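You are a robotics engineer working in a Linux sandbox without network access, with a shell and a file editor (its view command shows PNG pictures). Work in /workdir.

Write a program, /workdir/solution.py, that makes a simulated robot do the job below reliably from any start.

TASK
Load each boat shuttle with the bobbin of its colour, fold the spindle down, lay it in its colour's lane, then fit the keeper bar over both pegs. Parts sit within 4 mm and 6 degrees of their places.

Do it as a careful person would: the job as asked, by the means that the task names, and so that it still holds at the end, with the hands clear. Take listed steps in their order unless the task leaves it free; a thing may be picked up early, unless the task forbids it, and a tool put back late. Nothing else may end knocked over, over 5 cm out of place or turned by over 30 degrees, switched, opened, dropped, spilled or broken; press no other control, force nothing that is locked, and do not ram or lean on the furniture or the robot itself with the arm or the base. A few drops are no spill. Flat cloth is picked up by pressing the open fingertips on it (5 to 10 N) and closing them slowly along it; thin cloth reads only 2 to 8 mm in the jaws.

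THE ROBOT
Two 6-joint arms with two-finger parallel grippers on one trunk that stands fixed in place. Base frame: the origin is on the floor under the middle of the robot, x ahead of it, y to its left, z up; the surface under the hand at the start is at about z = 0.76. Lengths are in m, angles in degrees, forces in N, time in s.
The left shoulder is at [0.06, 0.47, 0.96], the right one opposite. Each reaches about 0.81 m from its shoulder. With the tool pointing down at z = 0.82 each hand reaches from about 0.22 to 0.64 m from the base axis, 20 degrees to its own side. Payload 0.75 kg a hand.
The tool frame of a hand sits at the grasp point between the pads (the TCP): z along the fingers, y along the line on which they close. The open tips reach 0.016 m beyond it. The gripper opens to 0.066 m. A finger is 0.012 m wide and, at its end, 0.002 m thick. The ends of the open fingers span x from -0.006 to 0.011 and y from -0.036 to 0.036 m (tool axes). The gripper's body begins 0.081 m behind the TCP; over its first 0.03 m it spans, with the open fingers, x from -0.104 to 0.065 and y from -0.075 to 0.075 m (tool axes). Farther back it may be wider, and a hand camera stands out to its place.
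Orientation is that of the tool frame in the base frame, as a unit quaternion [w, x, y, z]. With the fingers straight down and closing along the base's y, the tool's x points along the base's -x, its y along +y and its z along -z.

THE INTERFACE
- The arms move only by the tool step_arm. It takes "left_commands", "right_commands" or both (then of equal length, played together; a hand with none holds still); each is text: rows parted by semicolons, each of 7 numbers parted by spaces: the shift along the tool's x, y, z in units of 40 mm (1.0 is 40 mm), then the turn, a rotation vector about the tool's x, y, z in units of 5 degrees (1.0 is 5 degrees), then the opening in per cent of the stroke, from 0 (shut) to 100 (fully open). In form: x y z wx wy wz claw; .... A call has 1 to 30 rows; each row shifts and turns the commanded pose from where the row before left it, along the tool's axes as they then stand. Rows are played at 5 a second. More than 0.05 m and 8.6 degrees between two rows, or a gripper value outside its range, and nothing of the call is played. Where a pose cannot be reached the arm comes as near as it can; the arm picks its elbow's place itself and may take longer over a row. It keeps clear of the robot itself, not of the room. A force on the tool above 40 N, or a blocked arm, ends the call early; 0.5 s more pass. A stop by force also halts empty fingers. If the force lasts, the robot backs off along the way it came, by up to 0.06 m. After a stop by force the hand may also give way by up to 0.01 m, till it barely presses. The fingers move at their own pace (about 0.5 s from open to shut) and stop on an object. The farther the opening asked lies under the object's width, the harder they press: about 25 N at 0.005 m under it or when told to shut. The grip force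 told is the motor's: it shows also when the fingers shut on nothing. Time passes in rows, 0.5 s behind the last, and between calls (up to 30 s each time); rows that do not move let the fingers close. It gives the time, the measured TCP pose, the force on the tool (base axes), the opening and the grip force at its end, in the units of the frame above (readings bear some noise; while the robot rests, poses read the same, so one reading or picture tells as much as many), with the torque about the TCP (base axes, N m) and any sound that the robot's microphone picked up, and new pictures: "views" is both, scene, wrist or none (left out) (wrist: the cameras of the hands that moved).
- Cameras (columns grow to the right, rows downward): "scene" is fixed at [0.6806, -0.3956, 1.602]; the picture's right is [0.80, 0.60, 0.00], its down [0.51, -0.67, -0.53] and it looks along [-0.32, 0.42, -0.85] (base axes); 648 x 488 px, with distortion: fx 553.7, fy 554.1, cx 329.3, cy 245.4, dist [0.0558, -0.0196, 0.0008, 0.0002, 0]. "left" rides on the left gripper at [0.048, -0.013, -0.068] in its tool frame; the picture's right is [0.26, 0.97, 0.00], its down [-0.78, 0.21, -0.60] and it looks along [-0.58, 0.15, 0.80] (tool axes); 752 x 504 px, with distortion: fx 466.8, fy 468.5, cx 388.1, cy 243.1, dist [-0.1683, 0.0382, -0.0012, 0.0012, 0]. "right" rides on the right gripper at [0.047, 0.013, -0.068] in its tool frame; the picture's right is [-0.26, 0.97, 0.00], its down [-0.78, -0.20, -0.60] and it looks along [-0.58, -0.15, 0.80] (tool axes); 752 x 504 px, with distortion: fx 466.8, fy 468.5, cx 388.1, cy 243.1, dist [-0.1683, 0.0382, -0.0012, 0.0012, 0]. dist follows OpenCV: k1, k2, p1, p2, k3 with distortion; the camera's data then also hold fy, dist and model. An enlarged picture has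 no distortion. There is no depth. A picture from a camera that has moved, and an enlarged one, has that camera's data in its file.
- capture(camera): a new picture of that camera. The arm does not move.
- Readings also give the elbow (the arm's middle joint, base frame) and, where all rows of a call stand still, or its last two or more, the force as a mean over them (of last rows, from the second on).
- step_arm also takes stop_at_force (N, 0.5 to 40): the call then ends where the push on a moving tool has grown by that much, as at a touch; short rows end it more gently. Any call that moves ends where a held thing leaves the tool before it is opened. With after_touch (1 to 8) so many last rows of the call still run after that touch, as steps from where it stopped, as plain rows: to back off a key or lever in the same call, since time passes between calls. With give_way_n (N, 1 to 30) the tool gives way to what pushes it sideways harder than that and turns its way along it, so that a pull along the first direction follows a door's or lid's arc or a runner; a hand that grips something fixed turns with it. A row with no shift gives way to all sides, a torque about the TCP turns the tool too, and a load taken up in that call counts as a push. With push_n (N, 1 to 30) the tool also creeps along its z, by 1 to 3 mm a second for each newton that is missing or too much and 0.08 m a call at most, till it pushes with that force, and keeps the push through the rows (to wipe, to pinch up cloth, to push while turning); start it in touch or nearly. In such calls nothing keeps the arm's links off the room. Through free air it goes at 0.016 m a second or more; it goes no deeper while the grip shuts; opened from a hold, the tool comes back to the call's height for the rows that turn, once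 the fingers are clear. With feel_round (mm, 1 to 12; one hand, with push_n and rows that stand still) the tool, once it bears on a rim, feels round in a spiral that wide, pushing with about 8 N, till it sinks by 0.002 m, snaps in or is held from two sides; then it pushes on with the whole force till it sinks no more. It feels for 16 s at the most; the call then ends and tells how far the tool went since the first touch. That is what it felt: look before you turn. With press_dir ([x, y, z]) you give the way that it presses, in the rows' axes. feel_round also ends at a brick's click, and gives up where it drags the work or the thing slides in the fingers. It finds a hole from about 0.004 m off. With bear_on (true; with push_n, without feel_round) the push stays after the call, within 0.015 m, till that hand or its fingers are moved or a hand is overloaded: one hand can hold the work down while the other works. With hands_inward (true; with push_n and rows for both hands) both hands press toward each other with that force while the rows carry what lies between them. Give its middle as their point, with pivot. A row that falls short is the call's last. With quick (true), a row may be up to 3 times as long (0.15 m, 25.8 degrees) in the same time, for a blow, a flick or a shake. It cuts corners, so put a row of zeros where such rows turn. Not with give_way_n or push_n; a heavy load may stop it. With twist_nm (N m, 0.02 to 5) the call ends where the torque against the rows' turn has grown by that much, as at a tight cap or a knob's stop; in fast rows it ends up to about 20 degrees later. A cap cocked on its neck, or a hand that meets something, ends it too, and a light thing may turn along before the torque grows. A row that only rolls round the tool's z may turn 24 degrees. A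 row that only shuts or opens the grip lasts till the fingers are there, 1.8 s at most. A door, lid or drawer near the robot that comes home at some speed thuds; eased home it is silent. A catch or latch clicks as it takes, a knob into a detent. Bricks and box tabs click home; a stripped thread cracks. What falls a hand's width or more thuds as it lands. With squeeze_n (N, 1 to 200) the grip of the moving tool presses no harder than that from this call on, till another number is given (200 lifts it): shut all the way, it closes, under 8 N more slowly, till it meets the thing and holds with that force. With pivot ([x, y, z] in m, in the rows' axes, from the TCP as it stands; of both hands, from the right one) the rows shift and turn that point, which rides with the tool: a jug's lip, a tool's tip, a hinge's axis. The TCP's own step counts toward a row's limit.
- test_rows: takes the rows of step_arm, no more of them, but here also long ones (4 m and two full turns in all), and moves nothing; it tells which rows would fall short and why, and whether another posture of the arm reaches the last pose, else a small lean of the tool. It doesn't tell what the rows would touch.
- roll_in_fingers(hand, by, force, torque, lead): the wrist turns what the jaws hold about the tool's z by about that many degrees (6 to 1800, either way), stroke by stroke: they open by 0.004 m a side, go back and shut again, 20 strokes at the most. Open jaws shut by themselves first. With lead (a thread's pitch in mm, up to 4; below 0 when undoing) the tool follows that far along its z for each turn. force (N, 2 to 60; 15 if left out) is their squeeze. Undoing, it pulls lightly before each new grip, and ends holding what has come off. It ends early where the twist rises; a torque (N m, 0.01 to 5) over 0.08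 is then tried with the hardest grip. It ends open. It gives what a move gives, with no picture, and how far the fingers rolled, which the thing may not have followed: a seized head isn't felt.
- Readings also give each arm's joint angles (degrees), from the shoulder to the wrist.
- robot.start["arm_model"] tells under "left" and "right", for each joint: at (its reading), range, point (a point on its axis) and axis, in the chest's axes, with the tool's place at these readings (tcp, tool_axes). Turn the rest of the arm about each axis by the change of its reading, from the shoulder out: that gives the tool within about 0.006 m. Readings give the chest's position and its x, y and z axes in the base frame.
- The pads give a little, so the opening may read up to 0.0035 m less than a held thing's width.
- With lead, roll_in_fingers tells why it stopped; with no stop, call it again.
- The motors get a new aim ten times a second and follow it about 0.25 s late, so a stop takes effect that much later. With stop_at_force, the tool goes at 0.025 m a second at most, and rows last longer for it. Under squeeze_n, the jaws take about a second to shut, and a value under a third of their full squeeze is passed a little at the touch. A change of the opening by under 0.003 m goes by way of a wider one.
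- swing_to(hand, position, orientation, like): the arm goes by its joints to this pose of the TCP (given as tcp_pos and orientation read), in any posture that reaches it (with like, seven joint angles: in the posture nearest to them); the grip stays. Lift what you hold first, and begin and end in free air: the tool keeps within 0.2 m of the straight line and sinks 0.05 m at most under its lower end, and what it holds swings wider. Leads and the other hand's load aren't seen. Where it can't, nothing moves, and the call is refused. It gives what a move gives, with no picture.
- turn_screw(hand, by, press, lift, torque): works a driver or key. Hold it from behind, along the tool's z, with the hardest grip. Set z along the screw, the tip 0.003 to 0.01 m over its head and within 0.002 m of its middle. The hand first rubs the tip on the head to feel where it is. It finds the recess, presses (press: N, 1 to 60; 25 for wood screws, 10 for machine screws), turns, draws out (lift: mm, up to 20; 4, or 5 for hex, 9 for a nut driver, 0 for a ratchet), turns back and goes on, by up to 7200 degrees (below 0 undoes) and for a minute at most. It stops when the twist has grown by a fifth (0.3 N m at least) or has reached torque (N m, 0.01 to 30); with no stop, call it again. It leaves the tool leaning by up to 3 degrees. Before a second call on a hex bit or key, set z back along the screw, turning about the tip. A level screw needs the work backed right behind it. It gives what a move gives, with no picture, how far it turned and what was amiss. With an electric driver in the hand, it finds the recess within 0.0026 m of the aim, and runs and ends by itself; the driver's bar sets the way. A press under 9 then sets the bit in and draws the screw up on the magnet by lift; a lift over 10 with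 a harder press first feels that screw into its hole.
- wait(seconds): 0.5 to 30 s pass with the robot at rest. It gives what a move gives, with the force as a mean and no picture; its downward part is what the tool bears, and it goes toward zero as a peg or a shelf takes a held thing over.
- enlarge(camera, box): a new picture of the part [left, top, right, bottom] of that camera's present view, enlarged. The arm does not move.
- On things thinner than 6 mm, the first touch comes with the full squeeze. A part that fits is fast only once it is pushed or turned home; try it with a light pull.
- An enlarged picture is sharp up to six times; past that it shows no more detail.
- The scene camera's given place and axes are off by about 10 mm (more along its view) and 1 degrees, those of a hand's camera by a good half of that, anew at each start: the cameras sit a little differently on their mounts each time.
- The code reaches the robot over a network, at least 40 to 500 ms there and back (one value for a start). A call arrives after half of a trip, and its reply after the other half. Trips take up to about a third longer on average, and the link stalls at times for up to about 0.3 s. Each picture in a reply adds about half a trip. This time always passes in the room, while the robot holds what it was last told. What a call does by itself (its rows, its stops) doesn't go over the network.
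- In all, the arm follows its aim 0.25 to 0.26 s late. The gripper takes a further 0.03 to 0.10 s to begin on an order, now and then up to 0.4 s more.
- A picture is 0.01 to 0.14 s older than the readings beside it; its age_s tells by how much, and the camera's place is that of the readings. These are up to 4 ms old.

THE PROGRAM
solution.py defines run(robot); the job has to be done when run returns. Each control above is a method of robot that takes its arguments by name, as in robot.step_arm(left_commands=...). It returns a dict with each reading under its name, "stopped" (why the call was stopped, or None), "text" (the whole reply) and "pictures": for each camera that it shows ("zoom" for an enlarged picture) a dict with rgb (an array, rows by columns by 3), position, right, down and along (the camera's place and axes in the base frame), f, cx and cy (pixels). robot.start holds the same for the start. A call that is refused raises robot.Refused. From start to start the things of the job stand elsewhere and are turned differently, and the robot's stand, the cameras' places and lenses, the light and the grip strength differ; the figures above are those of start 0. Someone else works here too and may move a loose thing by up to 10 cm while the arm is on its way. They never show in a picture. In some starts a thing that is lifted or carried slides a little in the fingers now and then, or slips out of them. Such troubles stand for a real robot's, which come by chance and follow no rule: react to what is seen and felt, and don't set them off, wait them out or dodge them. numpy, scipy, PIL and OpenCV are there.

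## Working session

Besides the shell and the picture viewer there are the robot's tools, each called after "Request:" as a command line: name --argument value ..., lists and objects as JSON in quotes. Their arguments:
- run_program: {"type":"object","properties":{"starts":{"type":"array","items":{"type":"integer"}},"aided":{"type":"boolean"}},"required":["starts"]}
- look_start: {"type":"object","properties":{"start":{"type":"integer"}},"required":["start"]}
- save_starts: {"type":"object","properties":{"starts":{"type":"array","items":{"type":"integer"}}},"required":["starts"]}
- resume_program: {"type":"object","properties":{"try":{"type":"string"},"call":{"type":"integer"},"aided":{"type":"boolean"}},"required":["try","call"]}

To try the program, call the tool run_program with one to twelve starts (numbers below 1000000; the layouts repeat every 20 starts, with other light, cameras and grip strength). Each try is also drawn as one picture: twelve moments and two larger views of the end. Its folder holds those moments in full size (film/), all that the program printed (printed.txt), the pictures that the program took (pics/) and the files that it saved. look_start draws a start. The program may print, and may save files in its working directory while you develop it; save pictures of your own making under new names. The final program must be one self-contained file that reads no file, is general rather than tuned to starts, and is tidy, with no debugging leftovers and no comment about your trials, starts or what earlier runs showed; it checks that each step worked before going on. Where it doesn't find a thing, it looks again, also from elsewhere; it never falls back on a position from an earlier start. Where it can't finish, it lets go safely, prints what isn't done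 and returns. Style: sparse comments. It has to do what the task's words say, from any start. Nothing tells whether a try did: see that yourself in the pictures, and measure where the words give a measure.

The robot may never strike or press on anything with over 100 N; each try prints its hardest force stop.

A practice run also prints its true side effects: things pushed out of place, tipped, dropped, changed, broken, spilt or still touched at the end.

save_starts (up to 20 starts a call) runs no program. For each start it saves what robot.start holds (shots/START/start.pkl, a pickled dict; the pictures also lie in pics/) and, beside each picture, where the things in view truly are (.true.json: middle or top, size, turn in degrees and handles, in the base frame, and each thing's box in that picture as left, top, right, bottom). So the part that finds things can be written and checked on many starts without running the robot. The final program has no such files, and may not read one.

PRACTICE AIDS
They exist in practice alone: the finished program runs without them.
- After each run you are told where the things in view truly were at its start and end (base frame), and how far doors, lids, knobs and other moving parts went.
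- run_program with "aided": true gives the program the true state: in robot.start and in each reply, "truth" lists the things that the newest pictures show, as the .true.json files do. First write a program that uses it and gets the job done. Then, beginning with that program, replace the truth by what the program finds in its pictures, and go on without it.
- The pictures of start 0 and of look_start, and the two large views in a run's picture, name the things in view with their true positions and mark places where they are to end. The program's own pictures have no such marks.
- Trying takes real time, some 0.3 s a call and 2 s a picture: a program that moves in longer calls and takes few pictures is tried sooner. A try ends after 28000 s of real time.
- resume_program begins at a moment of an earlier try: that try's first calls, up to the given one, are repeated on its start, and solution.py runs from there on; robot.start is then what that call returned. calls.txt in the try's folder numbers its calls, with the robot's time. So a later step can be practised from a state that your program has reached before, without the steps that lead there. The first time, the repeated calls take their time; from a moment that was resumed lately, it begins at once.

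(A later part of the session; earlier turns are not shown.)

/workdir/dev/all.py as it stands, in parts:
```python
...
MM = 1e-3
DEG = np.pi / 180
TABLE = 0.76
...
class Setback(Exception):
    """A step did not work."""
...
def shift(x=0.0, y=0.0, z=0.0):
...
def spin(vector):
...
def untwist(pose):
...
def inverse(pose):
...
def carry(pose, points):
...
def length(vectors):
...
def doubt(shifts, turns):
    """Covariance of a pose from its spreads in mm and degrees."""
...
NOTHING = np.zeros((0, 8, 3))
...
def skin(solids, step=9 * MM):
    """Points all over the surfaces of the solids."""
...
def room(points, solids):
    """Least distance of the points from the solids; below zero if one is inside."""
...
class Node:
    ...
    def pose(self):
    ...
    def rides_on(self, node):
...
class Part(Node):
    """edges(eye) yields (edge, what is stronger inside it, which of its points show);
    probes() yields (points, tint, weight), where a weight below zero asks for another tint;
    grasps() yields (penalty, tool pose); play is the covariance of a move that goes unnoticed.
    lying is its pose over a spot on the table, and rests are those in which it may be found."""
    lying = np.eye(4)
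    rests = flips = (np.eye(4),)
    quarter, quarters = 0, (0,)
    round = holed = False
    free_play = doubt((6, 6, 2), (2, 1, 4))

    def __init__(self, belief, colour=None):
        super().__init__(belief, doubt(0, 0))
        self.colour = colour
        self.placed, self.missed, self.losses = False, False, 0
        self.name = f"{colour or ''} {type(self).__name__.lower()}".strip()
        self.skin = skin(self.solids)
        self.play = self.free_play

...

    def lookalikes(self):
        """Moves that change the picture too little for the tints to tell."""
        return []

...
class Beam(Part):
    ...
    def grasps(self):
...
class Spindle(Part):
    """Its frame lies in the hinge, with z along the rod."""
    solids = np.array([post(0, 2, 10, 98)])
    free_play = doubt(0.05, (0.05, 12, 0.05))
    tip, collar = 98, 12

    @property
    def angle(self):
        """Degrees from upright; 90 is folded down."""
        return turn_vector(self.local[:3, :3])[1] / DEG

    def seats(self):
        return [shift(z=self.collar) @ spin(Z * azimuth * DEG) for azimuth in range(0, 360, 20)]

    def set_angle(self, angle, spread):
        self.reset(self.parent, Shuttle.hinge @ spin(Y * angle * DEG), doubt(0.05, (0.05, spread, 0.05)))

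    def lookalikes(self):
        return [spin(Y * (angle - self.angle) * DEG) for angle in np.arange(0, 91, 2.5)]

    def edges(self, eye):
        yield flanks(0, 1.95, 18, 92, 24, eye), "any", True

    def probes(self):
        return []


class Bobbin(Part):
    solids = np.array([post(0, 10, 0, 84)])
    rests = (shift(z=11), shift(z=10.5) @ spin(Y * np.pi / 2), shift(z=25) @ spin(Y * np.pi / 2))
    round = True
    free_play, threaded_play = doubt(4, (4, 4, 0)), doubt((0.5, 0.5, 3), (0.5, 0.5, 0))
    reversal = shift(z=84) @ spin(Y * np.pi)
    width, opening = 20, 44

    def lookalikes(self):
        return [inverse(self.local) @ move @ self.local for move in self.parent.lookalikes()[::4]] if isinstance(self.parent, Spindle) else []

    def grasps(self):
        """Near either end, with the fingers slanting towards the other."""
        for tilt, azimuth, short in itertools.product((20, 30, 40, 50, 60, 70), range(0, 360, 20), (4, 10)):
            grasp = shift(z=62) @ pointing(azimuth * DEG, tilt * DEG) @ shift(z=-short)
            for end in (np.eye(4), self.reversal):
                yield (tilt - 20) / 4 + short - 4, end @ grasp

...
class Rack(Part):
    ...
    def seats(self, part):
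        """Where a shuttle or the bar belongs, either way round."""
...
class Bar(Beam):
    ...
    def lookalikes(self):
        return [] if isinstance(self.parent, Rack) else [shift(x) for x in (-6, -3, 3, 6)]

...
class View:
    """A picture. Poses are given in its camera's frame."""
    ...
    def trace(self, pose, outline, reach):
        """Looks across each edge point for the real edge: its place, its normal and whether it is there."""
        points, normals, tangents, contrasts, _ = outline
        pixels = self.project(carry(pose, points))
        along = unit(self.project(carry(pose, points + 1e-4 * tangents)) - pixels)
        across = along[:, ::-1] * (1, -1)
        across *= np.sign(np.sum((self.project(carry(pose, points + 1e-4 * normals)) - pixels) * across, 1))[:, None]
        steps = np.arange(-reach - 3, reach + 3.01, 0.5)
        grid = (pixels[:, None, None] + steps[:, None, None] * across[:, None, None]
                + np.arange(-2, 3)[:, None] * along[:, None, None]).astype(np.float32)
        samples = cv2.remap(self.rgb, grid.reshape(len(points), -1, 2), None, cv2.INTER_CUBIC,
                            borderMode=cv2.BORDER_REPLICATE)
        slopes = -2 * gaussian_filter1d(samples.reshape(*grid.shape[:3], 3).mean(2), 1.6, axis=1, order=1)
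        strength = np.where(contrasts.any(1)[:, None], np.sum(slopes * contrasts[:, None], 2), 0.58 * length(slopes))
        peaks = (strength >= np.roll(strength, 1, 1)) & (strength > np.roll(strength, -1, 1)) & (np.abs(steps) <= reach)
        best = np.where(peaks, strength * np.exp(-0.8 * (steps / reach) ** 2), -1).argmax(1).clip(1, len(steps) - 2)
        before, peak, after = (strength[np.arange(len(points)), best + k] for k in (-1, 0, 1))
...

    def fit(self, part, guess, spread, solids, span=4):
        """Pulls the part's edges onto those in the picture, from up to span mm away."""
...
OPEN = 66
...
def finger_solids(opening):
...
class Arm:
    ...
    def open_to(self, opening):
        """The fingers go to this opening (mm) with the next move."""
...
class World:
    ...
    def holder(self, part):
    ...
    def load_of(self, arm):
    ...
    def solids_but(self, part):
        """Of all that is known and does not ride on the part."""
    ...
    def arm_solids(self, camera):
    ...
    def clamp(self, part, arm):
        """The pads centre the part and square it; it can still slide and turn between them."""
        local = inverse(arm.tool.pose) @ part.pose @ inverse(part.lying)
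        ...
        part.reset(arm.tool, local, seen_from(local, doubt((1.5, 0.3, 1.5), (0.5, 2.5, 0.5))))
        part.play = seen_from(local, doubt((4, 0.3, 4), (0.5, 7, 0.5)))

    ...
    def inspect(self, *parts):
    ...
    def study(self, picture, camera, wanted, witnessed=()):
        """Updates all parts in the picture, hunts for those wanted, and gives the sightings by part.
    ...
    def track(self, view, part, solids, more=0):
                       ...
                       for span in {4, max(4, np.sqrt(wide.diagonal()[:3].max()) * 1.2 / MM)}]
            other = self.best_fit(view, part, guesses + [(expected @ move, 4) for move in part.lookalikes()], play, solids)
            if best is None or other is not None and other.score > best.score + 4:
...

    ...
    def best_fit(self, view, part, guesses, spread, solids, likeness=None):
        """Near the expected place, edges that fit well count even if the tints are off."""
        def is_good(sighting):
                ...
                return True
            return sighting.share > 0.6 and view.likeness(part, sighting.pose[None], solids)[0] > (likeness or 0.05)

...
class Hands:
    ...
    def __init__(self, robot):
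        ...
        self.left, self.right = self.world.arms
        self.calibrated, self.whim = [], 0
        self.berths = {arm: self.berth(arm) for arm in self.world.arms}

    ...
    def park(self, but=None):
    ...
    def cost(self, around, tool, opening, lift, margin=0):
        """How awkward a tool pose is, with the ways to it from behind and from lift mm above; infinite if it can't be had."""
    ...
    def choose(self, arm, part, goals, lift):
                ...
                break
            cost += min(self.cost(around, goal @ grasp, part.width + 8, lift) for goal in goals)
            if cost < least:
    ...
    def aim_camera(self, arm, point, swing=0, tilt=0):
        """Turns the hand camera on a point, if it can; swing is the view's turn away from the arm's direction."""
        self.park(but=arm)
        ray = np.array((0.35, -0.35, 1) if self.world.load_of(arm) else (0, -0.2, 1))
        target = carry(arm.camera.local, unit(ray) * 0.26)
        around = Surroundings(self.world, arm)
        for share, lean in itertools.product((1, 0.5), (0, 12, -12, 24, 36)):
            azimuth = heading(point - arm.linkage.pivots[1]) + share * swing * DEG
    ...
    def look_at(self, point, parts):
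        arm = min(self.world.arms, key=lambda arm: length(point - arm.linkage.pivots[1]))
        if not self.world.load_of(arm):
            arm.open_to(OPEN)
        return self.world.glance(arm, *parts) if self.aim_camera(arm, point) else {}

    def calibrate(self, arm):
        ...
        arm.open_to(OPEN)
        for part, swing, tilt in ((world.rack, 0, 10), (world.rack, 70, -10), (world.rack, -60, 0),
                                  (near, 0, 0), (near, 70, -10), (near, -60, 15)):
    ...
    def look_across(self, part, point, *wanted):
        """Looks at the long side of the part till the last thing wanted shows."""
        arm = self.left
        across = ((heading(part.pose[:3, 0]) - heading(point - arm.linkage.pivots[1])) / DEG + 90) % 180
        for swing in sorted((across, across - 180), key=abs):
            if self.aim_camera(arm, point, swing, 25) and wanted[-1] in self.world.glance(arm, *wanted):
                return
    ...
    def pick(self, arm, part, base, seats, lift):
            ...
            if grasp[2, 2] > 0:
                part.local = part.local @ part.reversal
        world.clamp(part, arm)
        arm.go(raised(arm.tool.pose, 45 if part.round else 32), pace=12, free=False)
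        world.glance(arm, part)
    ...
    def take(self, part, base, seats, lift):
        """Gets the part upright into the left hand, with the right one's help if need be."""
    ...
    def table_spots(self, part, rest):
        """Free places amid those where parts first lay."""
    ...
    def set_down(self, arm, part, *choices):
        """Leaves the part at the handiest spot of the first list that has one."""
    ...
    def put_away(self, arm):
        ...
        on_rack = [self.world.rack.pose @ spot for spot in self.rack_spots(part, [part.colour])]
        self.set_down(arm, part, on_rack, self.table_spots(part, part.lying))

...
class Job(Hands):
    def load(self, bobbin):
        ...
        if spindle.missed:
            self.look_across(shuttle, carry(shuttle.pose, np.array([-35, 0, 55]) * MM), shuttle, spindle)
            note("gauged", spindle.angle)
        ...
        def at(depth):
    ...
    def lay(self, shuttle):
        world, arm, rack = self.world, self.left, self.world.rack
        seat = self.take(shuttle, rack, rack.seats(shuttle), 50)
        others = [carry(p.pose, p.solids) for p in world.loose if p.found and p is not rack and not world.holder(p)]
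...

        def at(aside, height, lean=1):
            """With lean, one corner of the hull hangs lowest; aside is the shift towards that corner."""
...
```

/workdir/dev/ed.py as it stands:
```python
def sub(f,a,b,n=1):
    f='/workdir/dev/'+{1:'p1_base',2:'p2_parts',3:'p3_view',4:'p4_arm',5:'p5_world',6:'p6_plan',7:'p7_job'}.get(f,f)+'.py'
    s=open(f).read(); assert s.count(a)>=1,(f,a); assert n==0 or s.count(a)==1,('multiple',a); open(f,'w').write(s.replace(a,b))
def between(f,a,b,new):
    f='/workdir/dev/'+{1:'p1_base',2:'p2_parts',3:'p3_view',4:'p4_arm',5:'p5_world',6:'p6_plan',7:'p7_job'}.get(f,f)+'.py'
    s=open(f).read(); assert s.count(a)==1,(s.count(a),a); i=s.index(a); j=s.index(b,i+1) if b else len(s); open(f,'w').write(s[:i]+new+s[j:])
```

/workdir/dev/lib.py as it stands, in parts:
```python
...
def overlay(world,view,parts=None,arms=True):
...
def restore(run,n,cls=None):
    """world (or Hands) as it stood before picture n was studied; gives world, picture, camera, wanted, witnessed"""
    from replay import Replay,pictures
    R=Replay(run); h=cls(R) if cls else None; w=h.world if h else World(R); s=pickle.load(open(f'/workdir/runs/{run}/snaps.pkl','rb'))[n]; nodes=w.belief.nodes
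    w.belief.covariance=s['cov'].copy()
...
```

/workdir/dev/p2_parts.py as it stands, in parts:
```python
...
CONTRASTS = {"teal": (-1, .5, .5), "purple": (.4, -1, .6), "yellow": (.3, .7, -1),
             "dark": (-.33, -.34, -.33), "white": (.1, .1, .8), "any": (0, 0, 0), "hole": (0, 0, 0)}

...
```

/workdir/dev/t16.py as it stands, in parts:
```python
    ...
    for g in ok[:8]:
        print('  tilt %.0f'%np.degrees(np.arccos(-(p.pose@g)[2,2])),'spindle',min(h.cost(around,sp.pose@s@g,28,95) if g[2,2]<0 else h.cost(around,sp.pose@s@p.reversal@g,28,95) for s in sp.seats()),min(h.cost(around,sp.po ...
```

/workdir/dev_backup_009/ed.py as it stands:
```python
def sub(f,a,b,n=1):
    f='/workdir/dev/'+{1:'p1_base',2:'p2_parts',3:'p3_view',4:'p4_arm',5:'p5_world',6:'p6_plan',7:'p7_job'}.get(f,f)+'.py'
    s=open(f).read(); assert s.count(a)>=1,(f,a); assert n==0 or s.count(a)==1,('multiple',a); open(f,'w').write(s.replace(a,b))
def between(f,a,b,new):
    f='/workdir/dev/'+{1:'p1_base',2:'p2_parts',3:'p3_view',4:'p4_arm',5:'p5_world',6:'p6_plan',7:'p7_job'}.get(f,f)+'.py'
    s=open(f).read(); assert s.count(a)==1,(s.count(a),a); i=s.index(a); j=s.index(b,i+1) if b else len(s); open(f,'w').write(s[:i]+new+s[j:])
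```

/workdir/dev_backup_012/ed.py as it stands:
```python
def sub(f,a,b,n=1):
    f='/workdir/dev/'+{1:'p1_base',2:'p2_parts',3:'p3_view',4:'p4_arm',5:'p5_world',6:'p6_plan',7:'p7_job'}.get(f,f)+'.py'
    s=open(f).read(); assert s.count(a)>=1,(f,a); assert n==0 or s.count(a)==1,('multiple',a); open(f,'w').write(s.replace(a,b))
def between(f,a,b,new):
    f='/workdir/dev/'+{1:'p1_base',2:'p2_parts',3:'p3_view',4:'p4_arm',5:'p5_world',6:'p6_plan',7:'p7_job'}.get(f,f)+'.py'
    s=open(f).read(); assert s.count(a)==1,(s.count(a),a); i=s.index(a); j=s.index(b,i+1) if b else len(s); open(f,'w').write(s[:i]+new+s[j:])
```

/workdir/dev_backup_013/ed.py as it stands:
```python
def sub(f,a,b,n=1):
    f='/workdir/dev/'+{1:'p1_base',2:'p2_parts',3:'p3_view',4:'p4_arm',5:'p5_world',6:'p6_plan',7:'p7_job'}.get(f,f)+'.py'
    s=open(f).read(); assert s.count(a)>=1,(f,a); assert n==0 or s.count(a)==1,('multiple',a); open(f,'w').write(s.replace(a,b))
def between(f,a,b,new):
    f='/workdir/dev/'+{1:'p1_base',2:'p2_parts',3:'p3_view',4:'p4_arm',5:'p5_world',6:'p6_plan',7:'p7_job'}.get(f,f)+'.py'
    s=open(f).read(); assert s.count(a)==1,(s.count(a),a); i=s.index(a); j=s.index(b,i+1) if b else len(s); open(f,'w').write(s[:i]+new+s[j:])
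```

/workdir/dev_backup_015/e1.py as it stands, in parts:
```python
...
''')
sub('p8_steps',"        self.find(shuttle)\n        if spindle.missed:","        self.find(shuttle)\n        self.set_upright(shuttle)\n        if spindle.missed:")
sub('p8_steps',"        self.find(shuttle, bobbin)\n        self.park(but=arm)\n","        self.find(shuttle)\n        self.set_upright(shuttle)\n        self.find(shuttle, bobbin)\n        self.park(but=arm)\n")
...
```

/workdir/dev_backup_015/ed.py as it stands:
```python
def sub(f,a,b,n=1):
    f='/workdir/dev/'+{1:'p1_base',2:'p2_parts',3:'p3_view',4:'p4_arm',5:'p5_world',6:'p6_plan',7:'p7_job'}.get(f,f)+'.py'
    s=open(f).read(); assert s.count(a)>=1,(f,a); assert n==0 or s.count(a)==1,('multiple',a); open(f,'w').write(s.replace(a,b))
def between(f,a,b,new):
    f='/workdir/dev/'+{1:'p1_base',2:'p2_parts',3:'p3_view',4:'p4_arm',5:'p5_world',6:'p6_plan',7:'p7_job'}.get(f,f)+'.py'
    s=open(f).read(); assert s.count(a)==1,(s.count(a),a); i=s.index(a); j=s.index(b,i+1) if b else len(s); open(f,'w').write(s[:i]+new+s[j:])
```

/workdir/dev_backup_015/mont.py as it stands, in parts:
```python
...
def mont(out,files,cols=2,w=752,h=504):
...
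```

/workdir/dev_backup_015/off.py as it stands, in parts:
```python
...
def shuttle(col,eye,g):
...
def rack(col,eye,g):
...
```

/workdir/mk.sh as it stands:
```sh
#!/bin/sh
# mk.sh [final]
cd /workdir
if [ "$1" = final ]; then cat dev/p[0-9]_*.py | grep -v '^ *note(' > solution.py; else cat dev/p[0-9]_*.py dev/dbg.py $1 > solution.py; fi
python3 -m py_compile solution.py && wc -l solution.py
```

```bash
cd /workdir/dev; cat > /tmp/e3.py <<'E'
import sys; sys.path.insert(0,'/workdir/dev')
from ed import *
f='p8_steps'
sub(2,'''    rests = flips = (np.eye(4),)
''','''    rests = flips = ends = (np.eye(4),)
''')
sub(2,'''    round = holed = False
''','''    round = holed = False
    least_share = 0.6
''')
sub(2,'''    tip, collar = 98, 12
''','''    tip, collar, least_share = 98, 12, 0.85
''')
sub(2,'''    def lookalikes(self):
        return [spin(Y * (angle - self.angle) * DEG) for angle in np.arange(0, 91, 2.5)]
''','''    def lookalikes(self, angles=np.arange(0, 55, 2.5)):
        return [spin(Y * (angle - self.angle) * DEG) for angle in angles]
''')
sub(2,'''        return [inverse(self.local) @ move @ self.local for move in self.parent.lookalikes()[::4]] if isinstance(self.parent, Spindle) else []
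''','''        swings = self.parent.lookalikes(range(0, 91, 10)) if isinstance(self.parent, Spindle) else []
        return [inverse(self.local) @ swing @ self.local for swing in swings]
''')
sub(5,'return sighting.share > 0.6 and','return sighting.share > part.least_share and')
sub(2,'''    reversal = shift(z=84) @ spin(Y * np.pi)
    width, opening = 20, 44
''','''    ends = np.eye(4), shift(z=84) @ spin(Y * np.pi)
    width = 20
    opening = property(lambda self: 44 if abs(self.pose[2, 2]) > 0.7 else 33)
''')
sub(2,'range(0, 360, 20), (4, 10)):','range(0, 360, 20), (4, 10, 13)):')
sub(2,'for end in (np.eye(4), self.reversal):','for end in self.ends:')
sub(7,'part.local @ part.reversal','part.local @ part.ends[1]')
sub(7,'''self.cost(around, goal @ grasp, part.width + 8, lift) for goal in goals)''','''self.cost(around, goal @ end @ grasp, part.width + 8, lift) for goal in goals for end in part.ends)''')
sub(7,'''        arm = self.left
        across =''','''        arm = self.left
        if not self.world.load_of(arm):
            arm.open_to(OPEN)
        across =''')
sub(7,'''        if not self.world.load_of(arm):
            arm.open_to(OPEN)
        across =''','''        across =''')
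sub(7,'''        if not self.world.load_of(arm):
            arm.open_to(OPEN)
        return self.world.glance''','''        return self.world.glance''')
sub(7,'''        arm.open_to(OPEN)
        for part, swing, tilt''','''        for part, swing, tilt''')
sub(7,'''        self.park(but=arm)
        ray = np.array((0.35, -0.35, 1) if self.world.load_of(arm) else (0, -0.2, 1))
''','''        self.park(but=arm)
        ray = np.array((0.35, -0.35, 1) if self.world.load_of(arm) else (0, -0.2, 1))
        if not self.world.load_of(arm):
            arm.open_to(OPEN)
''')
sub(f,'''            self.look_across(shuttle, carry(''','''            world.inspect(shuttle, spindle)
            self.look_across(shuttle, carry(''')
between(f,'        seat = self.take(shuttle, rack, rack.seats(shuttle), 50)','        def at(aside','''        others = [carry(p.pose, p.solids) for p in world.loose if p.found and p is not rack and not p.rides_on(shuttle)]
        if room(carry(rack.pose @ rack.seats(shuttle)[0], shuttle.skin), np.concatenate([NOTHING, *others])) < 0:
            raise Setback(f"something lies in the {shuttle.colour} lane")
        seat = self.take(shuttle, rack, rack.seats(shuttle), 50)

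''')
sub(7,'''        self.set_down(arm, part, on_rack, self.table_spots(part, part.lying))''','''        self.set_down(arm, part, on_rack, self.table_spots(part, part.lying), [] if part.round else [self.origins[part]])''')
sub(7,'''        self.calibrated, self.whim = [], 0
''','''        self.calibrated, self.origins, self.whim = [], {}, 0
''')
sub(7,'''        world.clamp(part, arm)
''','''        self.origins[part] = part.pose
        world.clamp(part, arm)
''')
E
python3 /tmp/e3.py; cd ..; python3 dev/t16.py 016_start55 212 'yellow bobbin' 2>&1 | tail -3; sed -i 's/p.reversal/p.ends[1]/' dev/t16.py;  python3 dev/t16.py 016_start55 68 'yellow bobbin'; awk '/fit_bar/{f=1} f' runs/016_start56/log.txt | cut -c1-190 | sed -n '20,75p'
```

```text
    print('  tilt %.0f'%np.degrees(np.arccos(-(p.pose@g)[2,2])),'spindle',min(h.cost(around,sp.pose@s@g,28,95) if g[2,2]<0 else h.cost(around,sp.pose@s@p.reversal@g,28,95) for s in sp.seats()),min(h.cost(around,sp.pose@s@g,28,95) for s in sp.seats()),'rack',min([h.cost(around,w.rack.pose@s@g,28,40) for s in h.rack_spots(p)],default=None))
                                                                                                                                                        ^^^^^^^^^^
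AttributeError: 'Bobbin' object has no attribute 'reversal'
[0.4  0.26 0.77] [ 0.56  0.83 -0.  ]
spindle -0.05425627181555958 [0.43 0.36 0.78]
left {'fingers': 190, 'ik': 26} 0
right {'ik': 216} 0
370   655   pic left ba[72/76 x5 1.3mm 0.6d]
373   660   settle 3 [-1.21 -0.07 -3.97]
374   661   grip (0,) -> 19.0 33.1 tilt 2 q [51. 52. 56. -3. 75. 81.]
376   663   pic left  hid:ba
378   669   pic scene ra[84/96 x5 0.6mm 0.1d] ba[30/38 x6 3.4mm 2.6d] rej:yesh[53/53!62] rej:tesh[43/43!33]
379   672   pic left ra[21/29 x3 0.3mm 0.2d] ba[54/72 x7!39 7.2mm 1.1d]
381   675   pic scene ra[78/88 x6 0.5mm 0.1d] ba[31/45 x3 2.0mm 0.6d] rej:yesh[50/50!59] rej:tesh[40/40!35]
382   677   pic left ra[17/27 x3 0.5mm 0.3d] ba[55/71 x2!120 6.2mm 0.8d] rej:yesh[40/45!40]
386   683   settle 4 [ 0.08 -0.02 -0.33 -0.03 -0.03 -0.2 ]
387   684 height 14 [ 1.2  -1.12  9.54  1.6  -1.11  9.98] [-10.7, 9.3, 7.8]
387   684 SETBACK fit_bar the bar does not slide over the pegs
387   684 recover
391   695   pic scene ra[135/186 x15 1.4mm 0.2d] yesh[126/126 x0!61 2.0mm 0.9d] tesh[126/126 x19 1.3mm 0.7d] push[126/126 x24 1.0mm 0.8d] yebo[42/55 x3 0.8mm 0.9d] tebo[41/55 x11 1.1mm 0.2d]
391   695 fit_bar bar
392   695   pic scene ra[168/205 x6 0.4mm 0.1d] tesh[126/126 x0!48 1.2mm 0.3d]
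392   695 INFEASIBLE [ 1.85 -0.12 -9.37] [0.44 0.07 0.76]
392   695     [0.44 0.07 0.81] [ 0.05 -1.   -0.06] (array([ 47.08,  53.36,  53.42,  -4.94,  75.98, 138.43]), (np.float64(-4.605940701213062), np.float64(32.60260356507894)), False)
392   695     [0.44 0.08 0.81] [-0.05  1.   -0.06] (array([ 44.88,  48.23,  63.45,   0.26,  66.19, -45.5 ]), (np.float64(-4.6569135692784425), np.float64(32.60268003833888)), False)
392   695 set_down left bar
395   711   pic scene  hid:ba
396   713   pic left ba[55/71 x1!31 3.9mm 0.5d]
399   718   grip (29,) -> 28.9 0.0 tilt 3 q [ 48.  43.  74.  -5.  65. 139.]
400   720 SETBACK fit_bar the bar cannot be brought to its place as it was held
400   720 recover
403   728   pic scene ra[135/183 x16 1.5mm 0.1d] yesh[109/109 x11 0.7mm 1.0d] tesh[112/112 x18 1.1mm 0.8d] push[109/109 x21 1.0mm 0.9d] tebo[27/40 x6 1.1mm 0.3d] pubo[43/58 x25 1.3mm 0.2d] b
403   728 fit_bar bar
404   728   pic scene ra[168/182 x5 0.3mm 0.1d] ba[129/136 x4 1.0mm 0.7d]
404   728 pick left bar rack
406   740   pic scene ba[62/71 x6 8.3mm 2.3d]
407   743   pic left ba[63/73 x8 2.0mm 0.4d]
409   748   pic left ba[74/75 x1 0.7mm 0.1d]
410   750   settle 1 [ 0.27 -0.06 -0.34]
411   751   grip (0,) -> 19.0 33.1 tilt 1 q [ 47.  40.  78.  -4.  62. 138.]
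413   753   pic left ba[62/63 x0 0.2mm 0.1d]
415   757   pic scene ra[79/94 x2 0.4mm 0.1d] ba[43/51 x0 0.9mm 0.7d]
416   760   pic left ra[20/25 x1 0.0mm 0.1d] ba[62/63 x0 0.1mm 0.1d]
418   762   pic scene ra[75/84 x2 0.3mm 0.0d] ba[44/51 x1 0.5mm 0.8d]
419   765   pic left ra[18/21 x1 0.2mm 0.1d] ba[62/64 x0 0.2mm 0.0d]
421   768   settle 2 [ 0.18 -0.12  0.13  0.43 -0.11 -0.06]
422   769 height 14 [-0.4   0.33  1.47 -0.25  0.37 -1.43] [-8.3, 6.5, 1.3]
423   771 height 0.5 [-0.17 -0.48  0.02  0.57 -0.45 -0.52] [2.3, -1.2, 4.8]
424   772   grip (29,) -> 28.7 0.0 tilt 1 q [ 46.  50.  57.  -3.  73. 137.]
426   774   pic left ra[32/37 x3 0.2mm 0.2d] ba[44/57 x0 0.3mm 0.3d]
427   774   pic scene ra[82/88 x2 0.3mm 0.1d] ba[38/45 x8 1.4mm 0.3d]
427   774 bar [-0.98 -0.04 -0.01 -0.01 -0.24  0.29]
427   774 survey
429   783   pic scene ra[120/154 x12 1.3mm 0.1d] yesh[112/112 x12 0.8mm 0.9d] tesh[111/111 x16 1.0mm 0.7d] push[111/111 x17 0.9mm 0.8d] tebo[35/52 x3 0.6mm 0.2d] pubo[43/63 x21 1.3mm 0.3d] b
430   783   pic scene ra[143/154 x3 0.3mm 0.1d] yesh[112/112 x2 0.4mm 0.6d] tesh[111/111 x1 0.2mm 0.1d] push[111/111 x1 0.3mm 0.7d]
431   783   pic scene ra[142/154 x3 0.3mm 0.1d] yebo[40/49 x1 0.2mm 0.1d] tebo[41/48 x5 0.5mm 0.2d] pubo[53/61 x1 0.2mm 0.0d] ba[93/104 x2 0.5mm 0.3d]
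431   783 END cpu 260 pics 200
```

```bash
cd /workdir; awk '/fit_bar/{f=1} f' runs/016_start56/log.txt | cut -c1-190 | sed -n '1,20p'; C=3 W=620 python3 dev/mont.py v/a.png runs/016_start56/ov 368 370 376 378 379 382; cat > /tmp/q.py <<'E'
import sys; sys.path.insert(0,'/workdir/dev')
from lib import *
h,pic,cam,wanted,wit=restore('016_start55',68,Job); w=h.world; w.study(pic,cam,wanted,wit); p=w.bobbins['yellow']; print(p.pose, [ (s.name,s.pose[:3,3]) for s in w.shuttles.values()])
arm=w.arms[0]
for pen,g in p.grasps():
    T=p.pose@g
    if T[2,2]<-.75 and abs(T[2,1])<.2: print(round(pen), round(T[2,2],2), round(T[2,1],2), (carry(T,finger_solids(33))[...,2].min()-TABLE)/MM, room(skin(carry(T,finger_solids(33))),w.solids_but(p))/MM)
E
python3 /tmp/q.py
```

```text
340   576 fit_bar bar
341   576   pic scene ra[101/116 x2 0.2mm 0.1d]
342   576   pic scene ba[125/136 x11 0.6mm 0.5d]
342   576 pass_over bar
342   576 pick right bar rack
345   592   pic scene ba[112/125 x4 0.4mm 0.4d]
346   594   pic right ba[73/77 x3 1.8mm 0.1d]
348   597   pic right ba[41/41 x1 6.0mm 0.1d]
350   599   settle 2 [-0.81 -0.33 -1.08]
351   600   grip (0,) -> 19.0 32.7 tilt 28 q [ 13.  30. 111.  38.  51.  49.]
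353   602   pic right ba[30/31 x1 1.2mm 1.5d]
353   602 set_down right bar
357   622   pic scene ba[51/59 x9 2.0mm 2.4d]
358   624   pic right ba[30/32 x5 1.1mm 0.8d]
361   629   grip (29,) -> 28.7 0.1 tilt 28 q [  59.   47.   67.  -17.   40. -141.]
365   639   pic scene ba[94/128 x2 1.5mm 1.8d]
365   639 pick left bar rack
367   647   pic scene ba[44/55 x0 0.6mm 0.2d]
368   650   pic left ba[56/75 x1 0.7mm 0.7d]
370   655   pic left ba[72/76 x5 1.3mm 0.6d]
[[-0.   -0.83  0.56  0.4 ]
 [-0.    0.56  0.83  0.26]
 [-1.    0.   -0.    0.77]
 [ 0.    0.    0.    1.  ]] [('yellow shuttle', array([0.38, 0.36, 0.76])), ('teal shuttle', array([0.35, 0.22, 0.76])), ('purple shuttle', array([0.32, 0.29, 0.76]))]
8 -0.76 0.0 -5.611658479149684 -2.5055476440730695
14 -0.76 0.0 -1.0261320358714299 -1.6988207801913457
16 -0.76 0.0 1.2666311857677526 -1.1939597868194096
8 -0.77 -0.0 -5.517783418685807 -5.47030202438388
14 -0.77 -0.0 -0.9108120714028667 -3.9859150858205585
16 -0.77 -0.0 1.3926736022386033 -3.5404435507431775
10 -0.86 0.0 -5.961134552978531 -1.115994112609875
16 -0.86 0.0 -0.7733427991464259 -0.7386446293201621
19 -0.86 0.0 1.8205530777697376 -1.4745483648678226
10 -0.87 -0.0 -5.854396433014664 -5.564405202390297
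16 -0.87 -0.0 -0.6499235051201646 -4.41534151182614
19 -0.87 -0.0 1.9523129588271404 -3.840809666544029
12 -0.94 0.0 -5.903761698446419 -0.42029704932650125
18 -0.94 0.0 -0.27133306135129764 0.7809742074289527
22 -0.94 0.0 2.5448812571963186 0.41156076496101646
12 -0.94 -0.0 -5.784024709193369 -5.5397303109666405
18 -0.94 -0.0 -0.14018547701089012 -4.760903587185113
22 -0.94 -0.0 2.6817341390803495 -4.371490225294351
```

View /workdir/v/a.png

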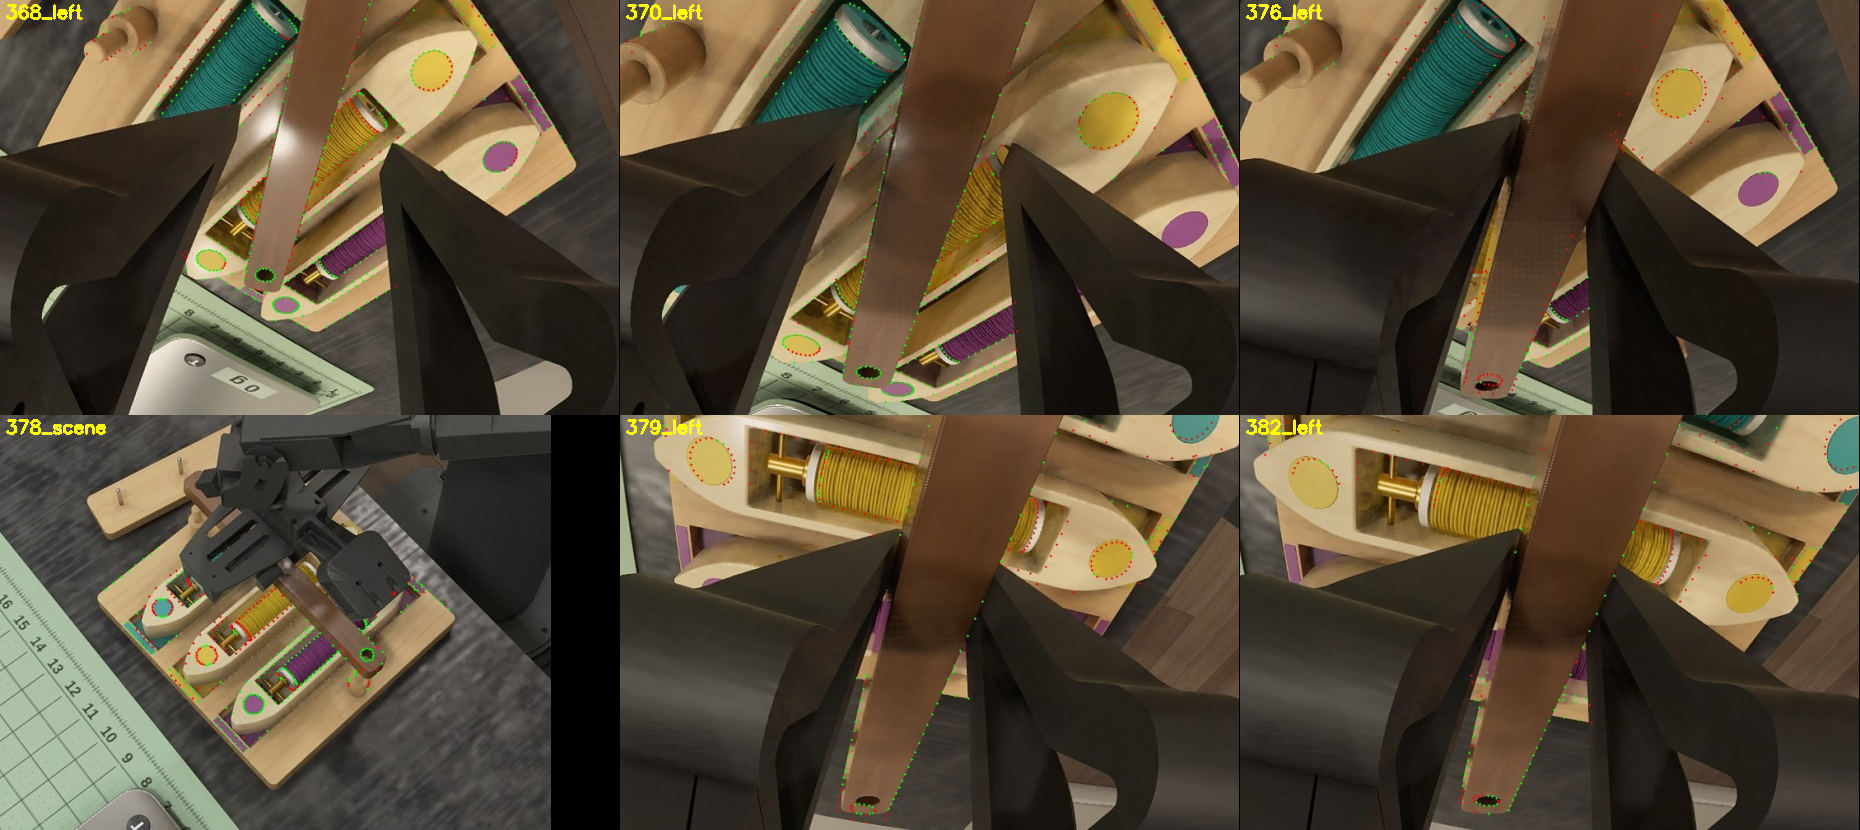

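```bash
cd /workdir; python3 dev/t16.py 016_start55 212 'yellow bobbin' 2>&1 | tail -10; cat > dev/t17.py <<'E'
# restudy pictures from a snapshot on (arm state from snapshots is not carried): t17.py RUN n n ...
from lib import *
ims=[]
for a in sys.argv[1:]:
    run,n=a.split(':'); w,pic,cam,wanted,wit=restore(run,int(n)); before={p:p.pose for p in wanted}; t=time.time()
    seen=w.study(pic,cam,wanted,wit)
    print(a,'%.1fs'%(time.time()-t),*['%s %d %.2f %s %s'%(p.name,seen[p].hits,seen[p].share,seen[p].holed,untwist(inverse(before[p])@p.pose)/np.repeat([MM,DEG],3)) if p in seen else p.name+' no' for p in wanted])
    ims.append(overlay(w,View(pic,cam,w.arm_solids(cam)),arms=False))
mont('/workdir/v/a.png',ims,3,620,415)
E
python3 dev/t17.py 016_start56:376 016_start56:379 016_start56:382; cd dev; python3 - <<'E'
from ed import *
sub(2,'''        return [] if isinstance(self.parent, Rack) else [shift(x) for x in (-6, -3, 3, 6)]''','''        heights = (0,) if self.parent is None else (-6, -3, 0, 3, 6)
        return [] if isinstance(self.parent, Rack) else [shift(x, 0, z) for x in (-6, -3, 0, 3, 6) for z in heights]''')
E
cd ..; python3 dev/t17.py 016_start56:376 016_start56:379 016_start56:382
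```

```text
[0.4  0.25 0.77] [0.56 0.83 0.  ]
spindle 0.04761649616755877 [0.43 0.36 0.78]
left {'fingers': 177, 'body': 10, 'ik': 27} 2
  tilt 20 spindle 3.702927523631658 inf rack inf
  tilt 20 spindle 3.7364219153304528 inf rack inf
right {'ik': 216} 0
016_start56:376 1.0s bar no
016_start56:379 1.0s rack 21 0.72 False [-0.03  0.03  0.01 -0.01  0.01 -0.01] bar 55 0.76 False [-2.88  0.68  6.64  0.04  0.16 -0.88]
016_start56:382 1.4s rack 16 0.64 False [-0.01 -0.    0.02 -0.    0.    0.  ] bar 61 0.80 True [-5.53 -1.87 -5.7   0.18 -0.25  0.12]
016_start56:376 1.5s bar 52 0.79 False [ 6.91  0.08  9.08 -0.09 -2.01 -1.19]
016_start56:379 1.5s rack 21 0.72 False [-0.04  0.04  0.01 -0.02  0.01 -0.01] bar 55 0.81 False [ 5.9   0.61  6.54 -0.03  0.14 -0.85]
016_start56:382 2.0s rack 16 0.64 False [-0.01 -0.    0.02 -0.    0.    0.  ] bar 61 0.80 True [-5.53 -1.87 -5.7   0.18 -0.25  0.12]
```

```bash
cd /workdir; cat > dev/t18.py <<'E'
# regression over snapshots: t18.py 'run glob' part tag [oldtag]
from lib import *
from multiprocessing import Pool
pat,what,tag,*old=sys.argv[1:]
def one(run):
    S=pickle.load(open(f'/workdir/runs/{run}/snaps.pkl','rb')); out={}; w=None
    for n,s in S.items():
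        if w is None: w=restore(run,n)[0]; idx=[i for i,p in enumerate(w.belief.nodes) if what in getattr(p,'name','')]
        if not set(idx)&set(s['wanted']) or len(s['wanted'])>3: continue
        w,pic,cam,wanted,wit=restore(run,n); ps=[p for p in wanted if what in p.name]
        seen=w.study(pic,cam,wanted,wit)
        for p in ps: out[run,n,p.name]=(cam is w.scene_camera,bool(w.holder(p)),*((seen[p].hits,seen[p].share,seen[p].holed) if p in seen else (0,0,False)),p.local)
    return out
runs=sorted(os.path.basename(d) for d in glob.glob('/workdir/runs/'+pat))
with Pool(2) as P: R={k:v for o in P.map(one,runs) for k,v in o.items()}
pickle.dump(R,open(f'/tmp/reg_{tag}.pkl','wb'))
for T,D in [(tag,R)]+[(o,pickle.load(open(f'/tmp/reg_{o}.pkl','rb'))) for o in old]:
    for sc,held in itertools.product((1,0),(0,1)):
        v=np.array([x[2:5] for x in D.values() if x[:2]==(sc,held)],float).reshape(-1,3)
        if len(v): print(T,'scene' if sc else 'hand','held' if held else 'free',len(v),'seen',(v[:,0]>0).sum(),'hits %.1f share %.3f holed %d'%(v[:,0].mean(),v[v[:,0]>0,1].mean(),v[:,2].sum()))
for o in old:
    D=pickle.load(open(f'/tmp/reg_{o}.pkl','rb'))
    for k in R:
        if k in D and (length(R[k][5][:3,3]-D[k][5][:3,3])>2.5*MM or (R[k][2]>0)!=(D[k][2]>0)): print(k,'scene' if R[k][0] else 'hand','held'*R[k][1],'old %d %.2f %s'%D[k][2:5],'new %d %.2f %s'%R[k][2:5],untwist(inverse(D[k][5])@R[k][5])/np.repeat([MM,DEG],3))
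E
time python3 dev/t18.py '016_*' bar a; sed -i 's/"hole": (0, 0, 0)/"hole": (-.33, -.34, -.33)/' dev/p2_parts.py; python3 dev/t18.py '016_*' bar b a
```

```text
a scene free 39 seen 38 hits 93.5 share 0.907 holed 29
a scene held 25 seen 24 hits 55.1 share 0.853 holed 24
a hand free 39 seen 39 hits 63.1 share 0.901 holed 28
a hand held 40 seen 36 hits 47.0 share 0.915 holed 23
b scene free 39 seen 38 hits 93.7 share 0.906 holed 28
b scene held 25 seen 24 hits 55.2 share 0.858 holed 24
b hand free 39 seen 39 hits 63.1 share 0.900 holed 28
b hand held 40 seen 36 hits 47.1 share 0.916 holed 23
a scene free 39 seen 38 hits 93.5 share 0.907 holed 29
a scene held 25 seen 24 hits 55.1 share 0.853 holed 24
a hand free 39 seen 39 hits 63.1 share 0.901 holed 28
a hand held 40 seen 36 hits 47.0 share 0.915 holed 23
('016_start53', 300, 'bar') hand  old 62 0.87 True new 54 0.79 True [ 5.5   0.64  0.23  0.19  1.29 -0.58]
('016_start56', 379, 'bar') hand held old 57 0.79 False new 60 0.81 False [-3.76 -1.69 -5.74  0.11  0.15 -0.06]
real	1m29.524s
user	2m14.585s
sys	0m2.101s
```

```bash
cd /workdir; cat > /tmp/q.py <<'E'
import sys; sys.path.insert(0,'/workdir/dev')
from lib import *
w,pic,cam,wanted,wit=restore('016_start56',376); b=w.bar; v=View(pic,cam,w.arm_solids(cam)); print(carry(inverse(b.local),(0,0,.016))/MM, w.arms[0].opening)
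exp=inverse(cam.pose)@b.pose; so=carry(inverse(cam.pose),w.arm_solids(cam)); res=[]
for x,z,p in itertools.product((-8,-4,0,4,8),(-4,0,4,8,12),(-2,0,2)):
    s=v.fit(b,exp@shift(x,0,z)@spin(Y*p*DEG),doubt(4,3),so); res.append(s)
res.sort(key=lambda s:-s.score)
for s in res[:8]: print(s.hits,round(s.share,2),s.holed,untwist(inverse(exp)@s.pose)/np.repeat([MM,DEG],3))
b.local=inverse(b.parent.pose)@cam.pose@res[0].pose
im=overlay(w,v,[b],arms=False); cv2.imwrite('/workdir/v/a.png',cv2.resize(im[:,200:560],None,fx=2,fy=2))
E
python3 /tmp/q.py
```

```text
[ 2.47 -0.   -0.89] 19.0
71 0.97 True [-3.09 -0.1   4.11  4.69 -1.69 -1.23]
71 0.96 True [-2.78 -0.08  4.06  4.84 -1.58 -1.26]
71 0.96 True [-2.01  0.21  4.47  5.61 -1.62 -1.22]
71 0.96 True [-1.93  0.2   4.46  5.59 -1.59 -1.23]
70 0.96 True [-3.46 -0.29  3.87  4.15 -1.64 -1.25]
70 0.96 True [-3.23 -0.2   3.98  4.42 -1.65 -1.24]
70 0.95 True [-2.89 -0.04  4.17  4.82 -1.68 -1.21]
70 0.95 True [-2.71  0.02  4.2   5.1  -1.65 -1.23]
```

View /workdir/v/a.png

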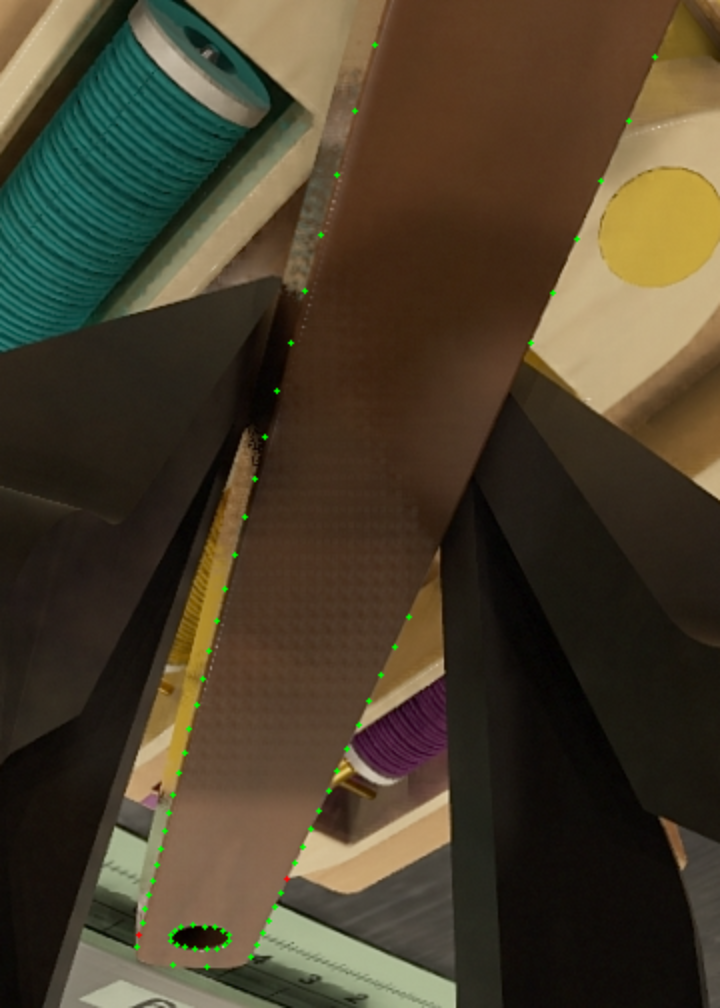

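```bash
cd /workdir; python3 dev/t18.py '016_start5*' shuttle sa > /tmp/sa.txt; cd dev; python3 - <<'E'
from ed import *
sub(5,'''            other = self.best_fit(view, part, guesses + [(expected @ move, 4) for move in part.lookalikes()], play, solids)''','''            guesses += [(expected @ move, 4) for move in part.lookalikes()]
            other = self.best_fit(view, part, guesses, play + doubt(1, 2) * (part.parent is not None and not isinstance(part.parent, Part)), solids)''')
sub(2,'''(-6, -3, 0, 3, 6)
        return''','''(-4, 0, 4)
        return''')
E
cd ..; python3 dev/t18.py '016_*' bar c b; python3 dev/t18.py '016_start5*' shuttle sb sa
```

```text
c scene free 39 seen 38 hits 93.9 share 0.910 holed 28
c scene held 25 seen 24 hits 56.7 share 0.881 holed 24
c hand free 39 seen 39 hits 63.3 share 0.903 holed 28
c hand held 40 seen 36 hits 47.9 share 0.926 holed 24
b scene free 39 seen 38 hits 93.7 share 0.906 holed 28
b scene held 25 seen 24 hits 55.2 share 0.858 holed 24
b hand free 39 seen 39 hits 63.1 share 0.900 holed 28
b hand held 40 seen 36 hits 47.1 share 0.916 holed 23
('016_start56', 376, 'bar') hand held old 53 0.78 False new 70 0.96 True [-11.23  -1.75  -5.87   0.53   0.67  -0.18]
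('016_start56', 379, 'bar') hand held old 60 0.81 False new 57 0.84 False [11.86  1.65  5.55 -0.2  -0.28  0.09]
('016_start56', 382, 'bar') hand held old 55 0.80 True new 65 0.89 True [-11.06  -1.69  -5.59   1.01   0.58  -0.17]
Still running in the background as job /tmp/bash_jobs.1000/4e6dc56123b9 (pid 7996).
```

```bash
tail -12 /tmp/bash_jobs.1000/4e6dc56123b9/stdout; cd /workdir/dev; python3 - <<'E'
from ed import *
sub(5,'''play + doubt(1, 2) * (part.parent is not None and not isinstance(part.parent, Part)), solids)''','''play, solids)''')
sub(5,'doubt((4, 0.3, 4), (0.5, 7, 0.5))','doubt((4, 0.6, 4), (3, 7, 2))')
E
cd ..;  python3 dev/t18.py '016_*' bar d c | tail -9
```

```text
b hand held 40 seen 36 hits 47.1 share 0.916 holed 23
('016_start56', 376, 'bar') hand held old 53 0.78 False new 70 0.96 True [-11.23  -1.75  -5.87   0.53   0.67  -0.18]
('016_start56', 379, 'bar') hand held old 60 0.81 False new 57 0.84 False [11.86  1.65  5.55 -0.2  -0.28  0.09]
('016_start56', 382, 'bar') hand held old 55 0.80 True new 65 0.89 True [-11.06  -1.69  -5.59   1.01   0.58  -0.17]
sb scene free 393 seen 378 hits 95.4 share 0.934 holed 0
sb scene held 78 seen 70 hits 58.0 share 0.987 holed 0
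sb hand free 190 seen 129 hits 65.2 share 0.925 holed 0
sb hand held 85 seen 81 hits 84.0 share 0.868 holed 0
sa scene free 393 seen 378 hits 95.4 share 0.934 holed 0
sa scene held 78 seen 70 hits 58.0 share 0.987 holed 0
sa hand free 190 seen 129 hits 65.2 share 0.925 holed 0
sa hand held 85 seen 81 hits 84.0 share 0.868 holed 0
d hand free 39 seen 39 hits 63.1 share 0.900 holed 28
d hand held 40 seen 36 hits 47.1 share 0.916 holed 23
c scene free 39 seen 38 hits 93.9 share 0.910 holed 28
c scene held 25 seen 24 hits 56.7 share 0.881 holed 24
c hand free 39 seen 39 hits 63.3 share 0.903 holed 28
c hand held 40 seen 36 hits 47.9 share 0.926 holed 24
('016_start56', 376, 'bar') hand held old 70 0.96 True new 53 0.78 False [11.23  1.75  5.87 -0.53 -0.67  0.18]
('016_start56', 379, 'bar') hand held old 57 0.84 False new 60 0.81 False [-11.86  -1.65  -5.55   0.2    0.28  -0.09]
('016_start56', 382, 'bar') hand held old 65 0.89 True new 55 0.80 True [11.06  1.69  5.59 -1.01 -0.58  0.17]
```

```bash
cd /workdir; ./mk.sh dev/stress.py
```

```text
1985 solution.py
```

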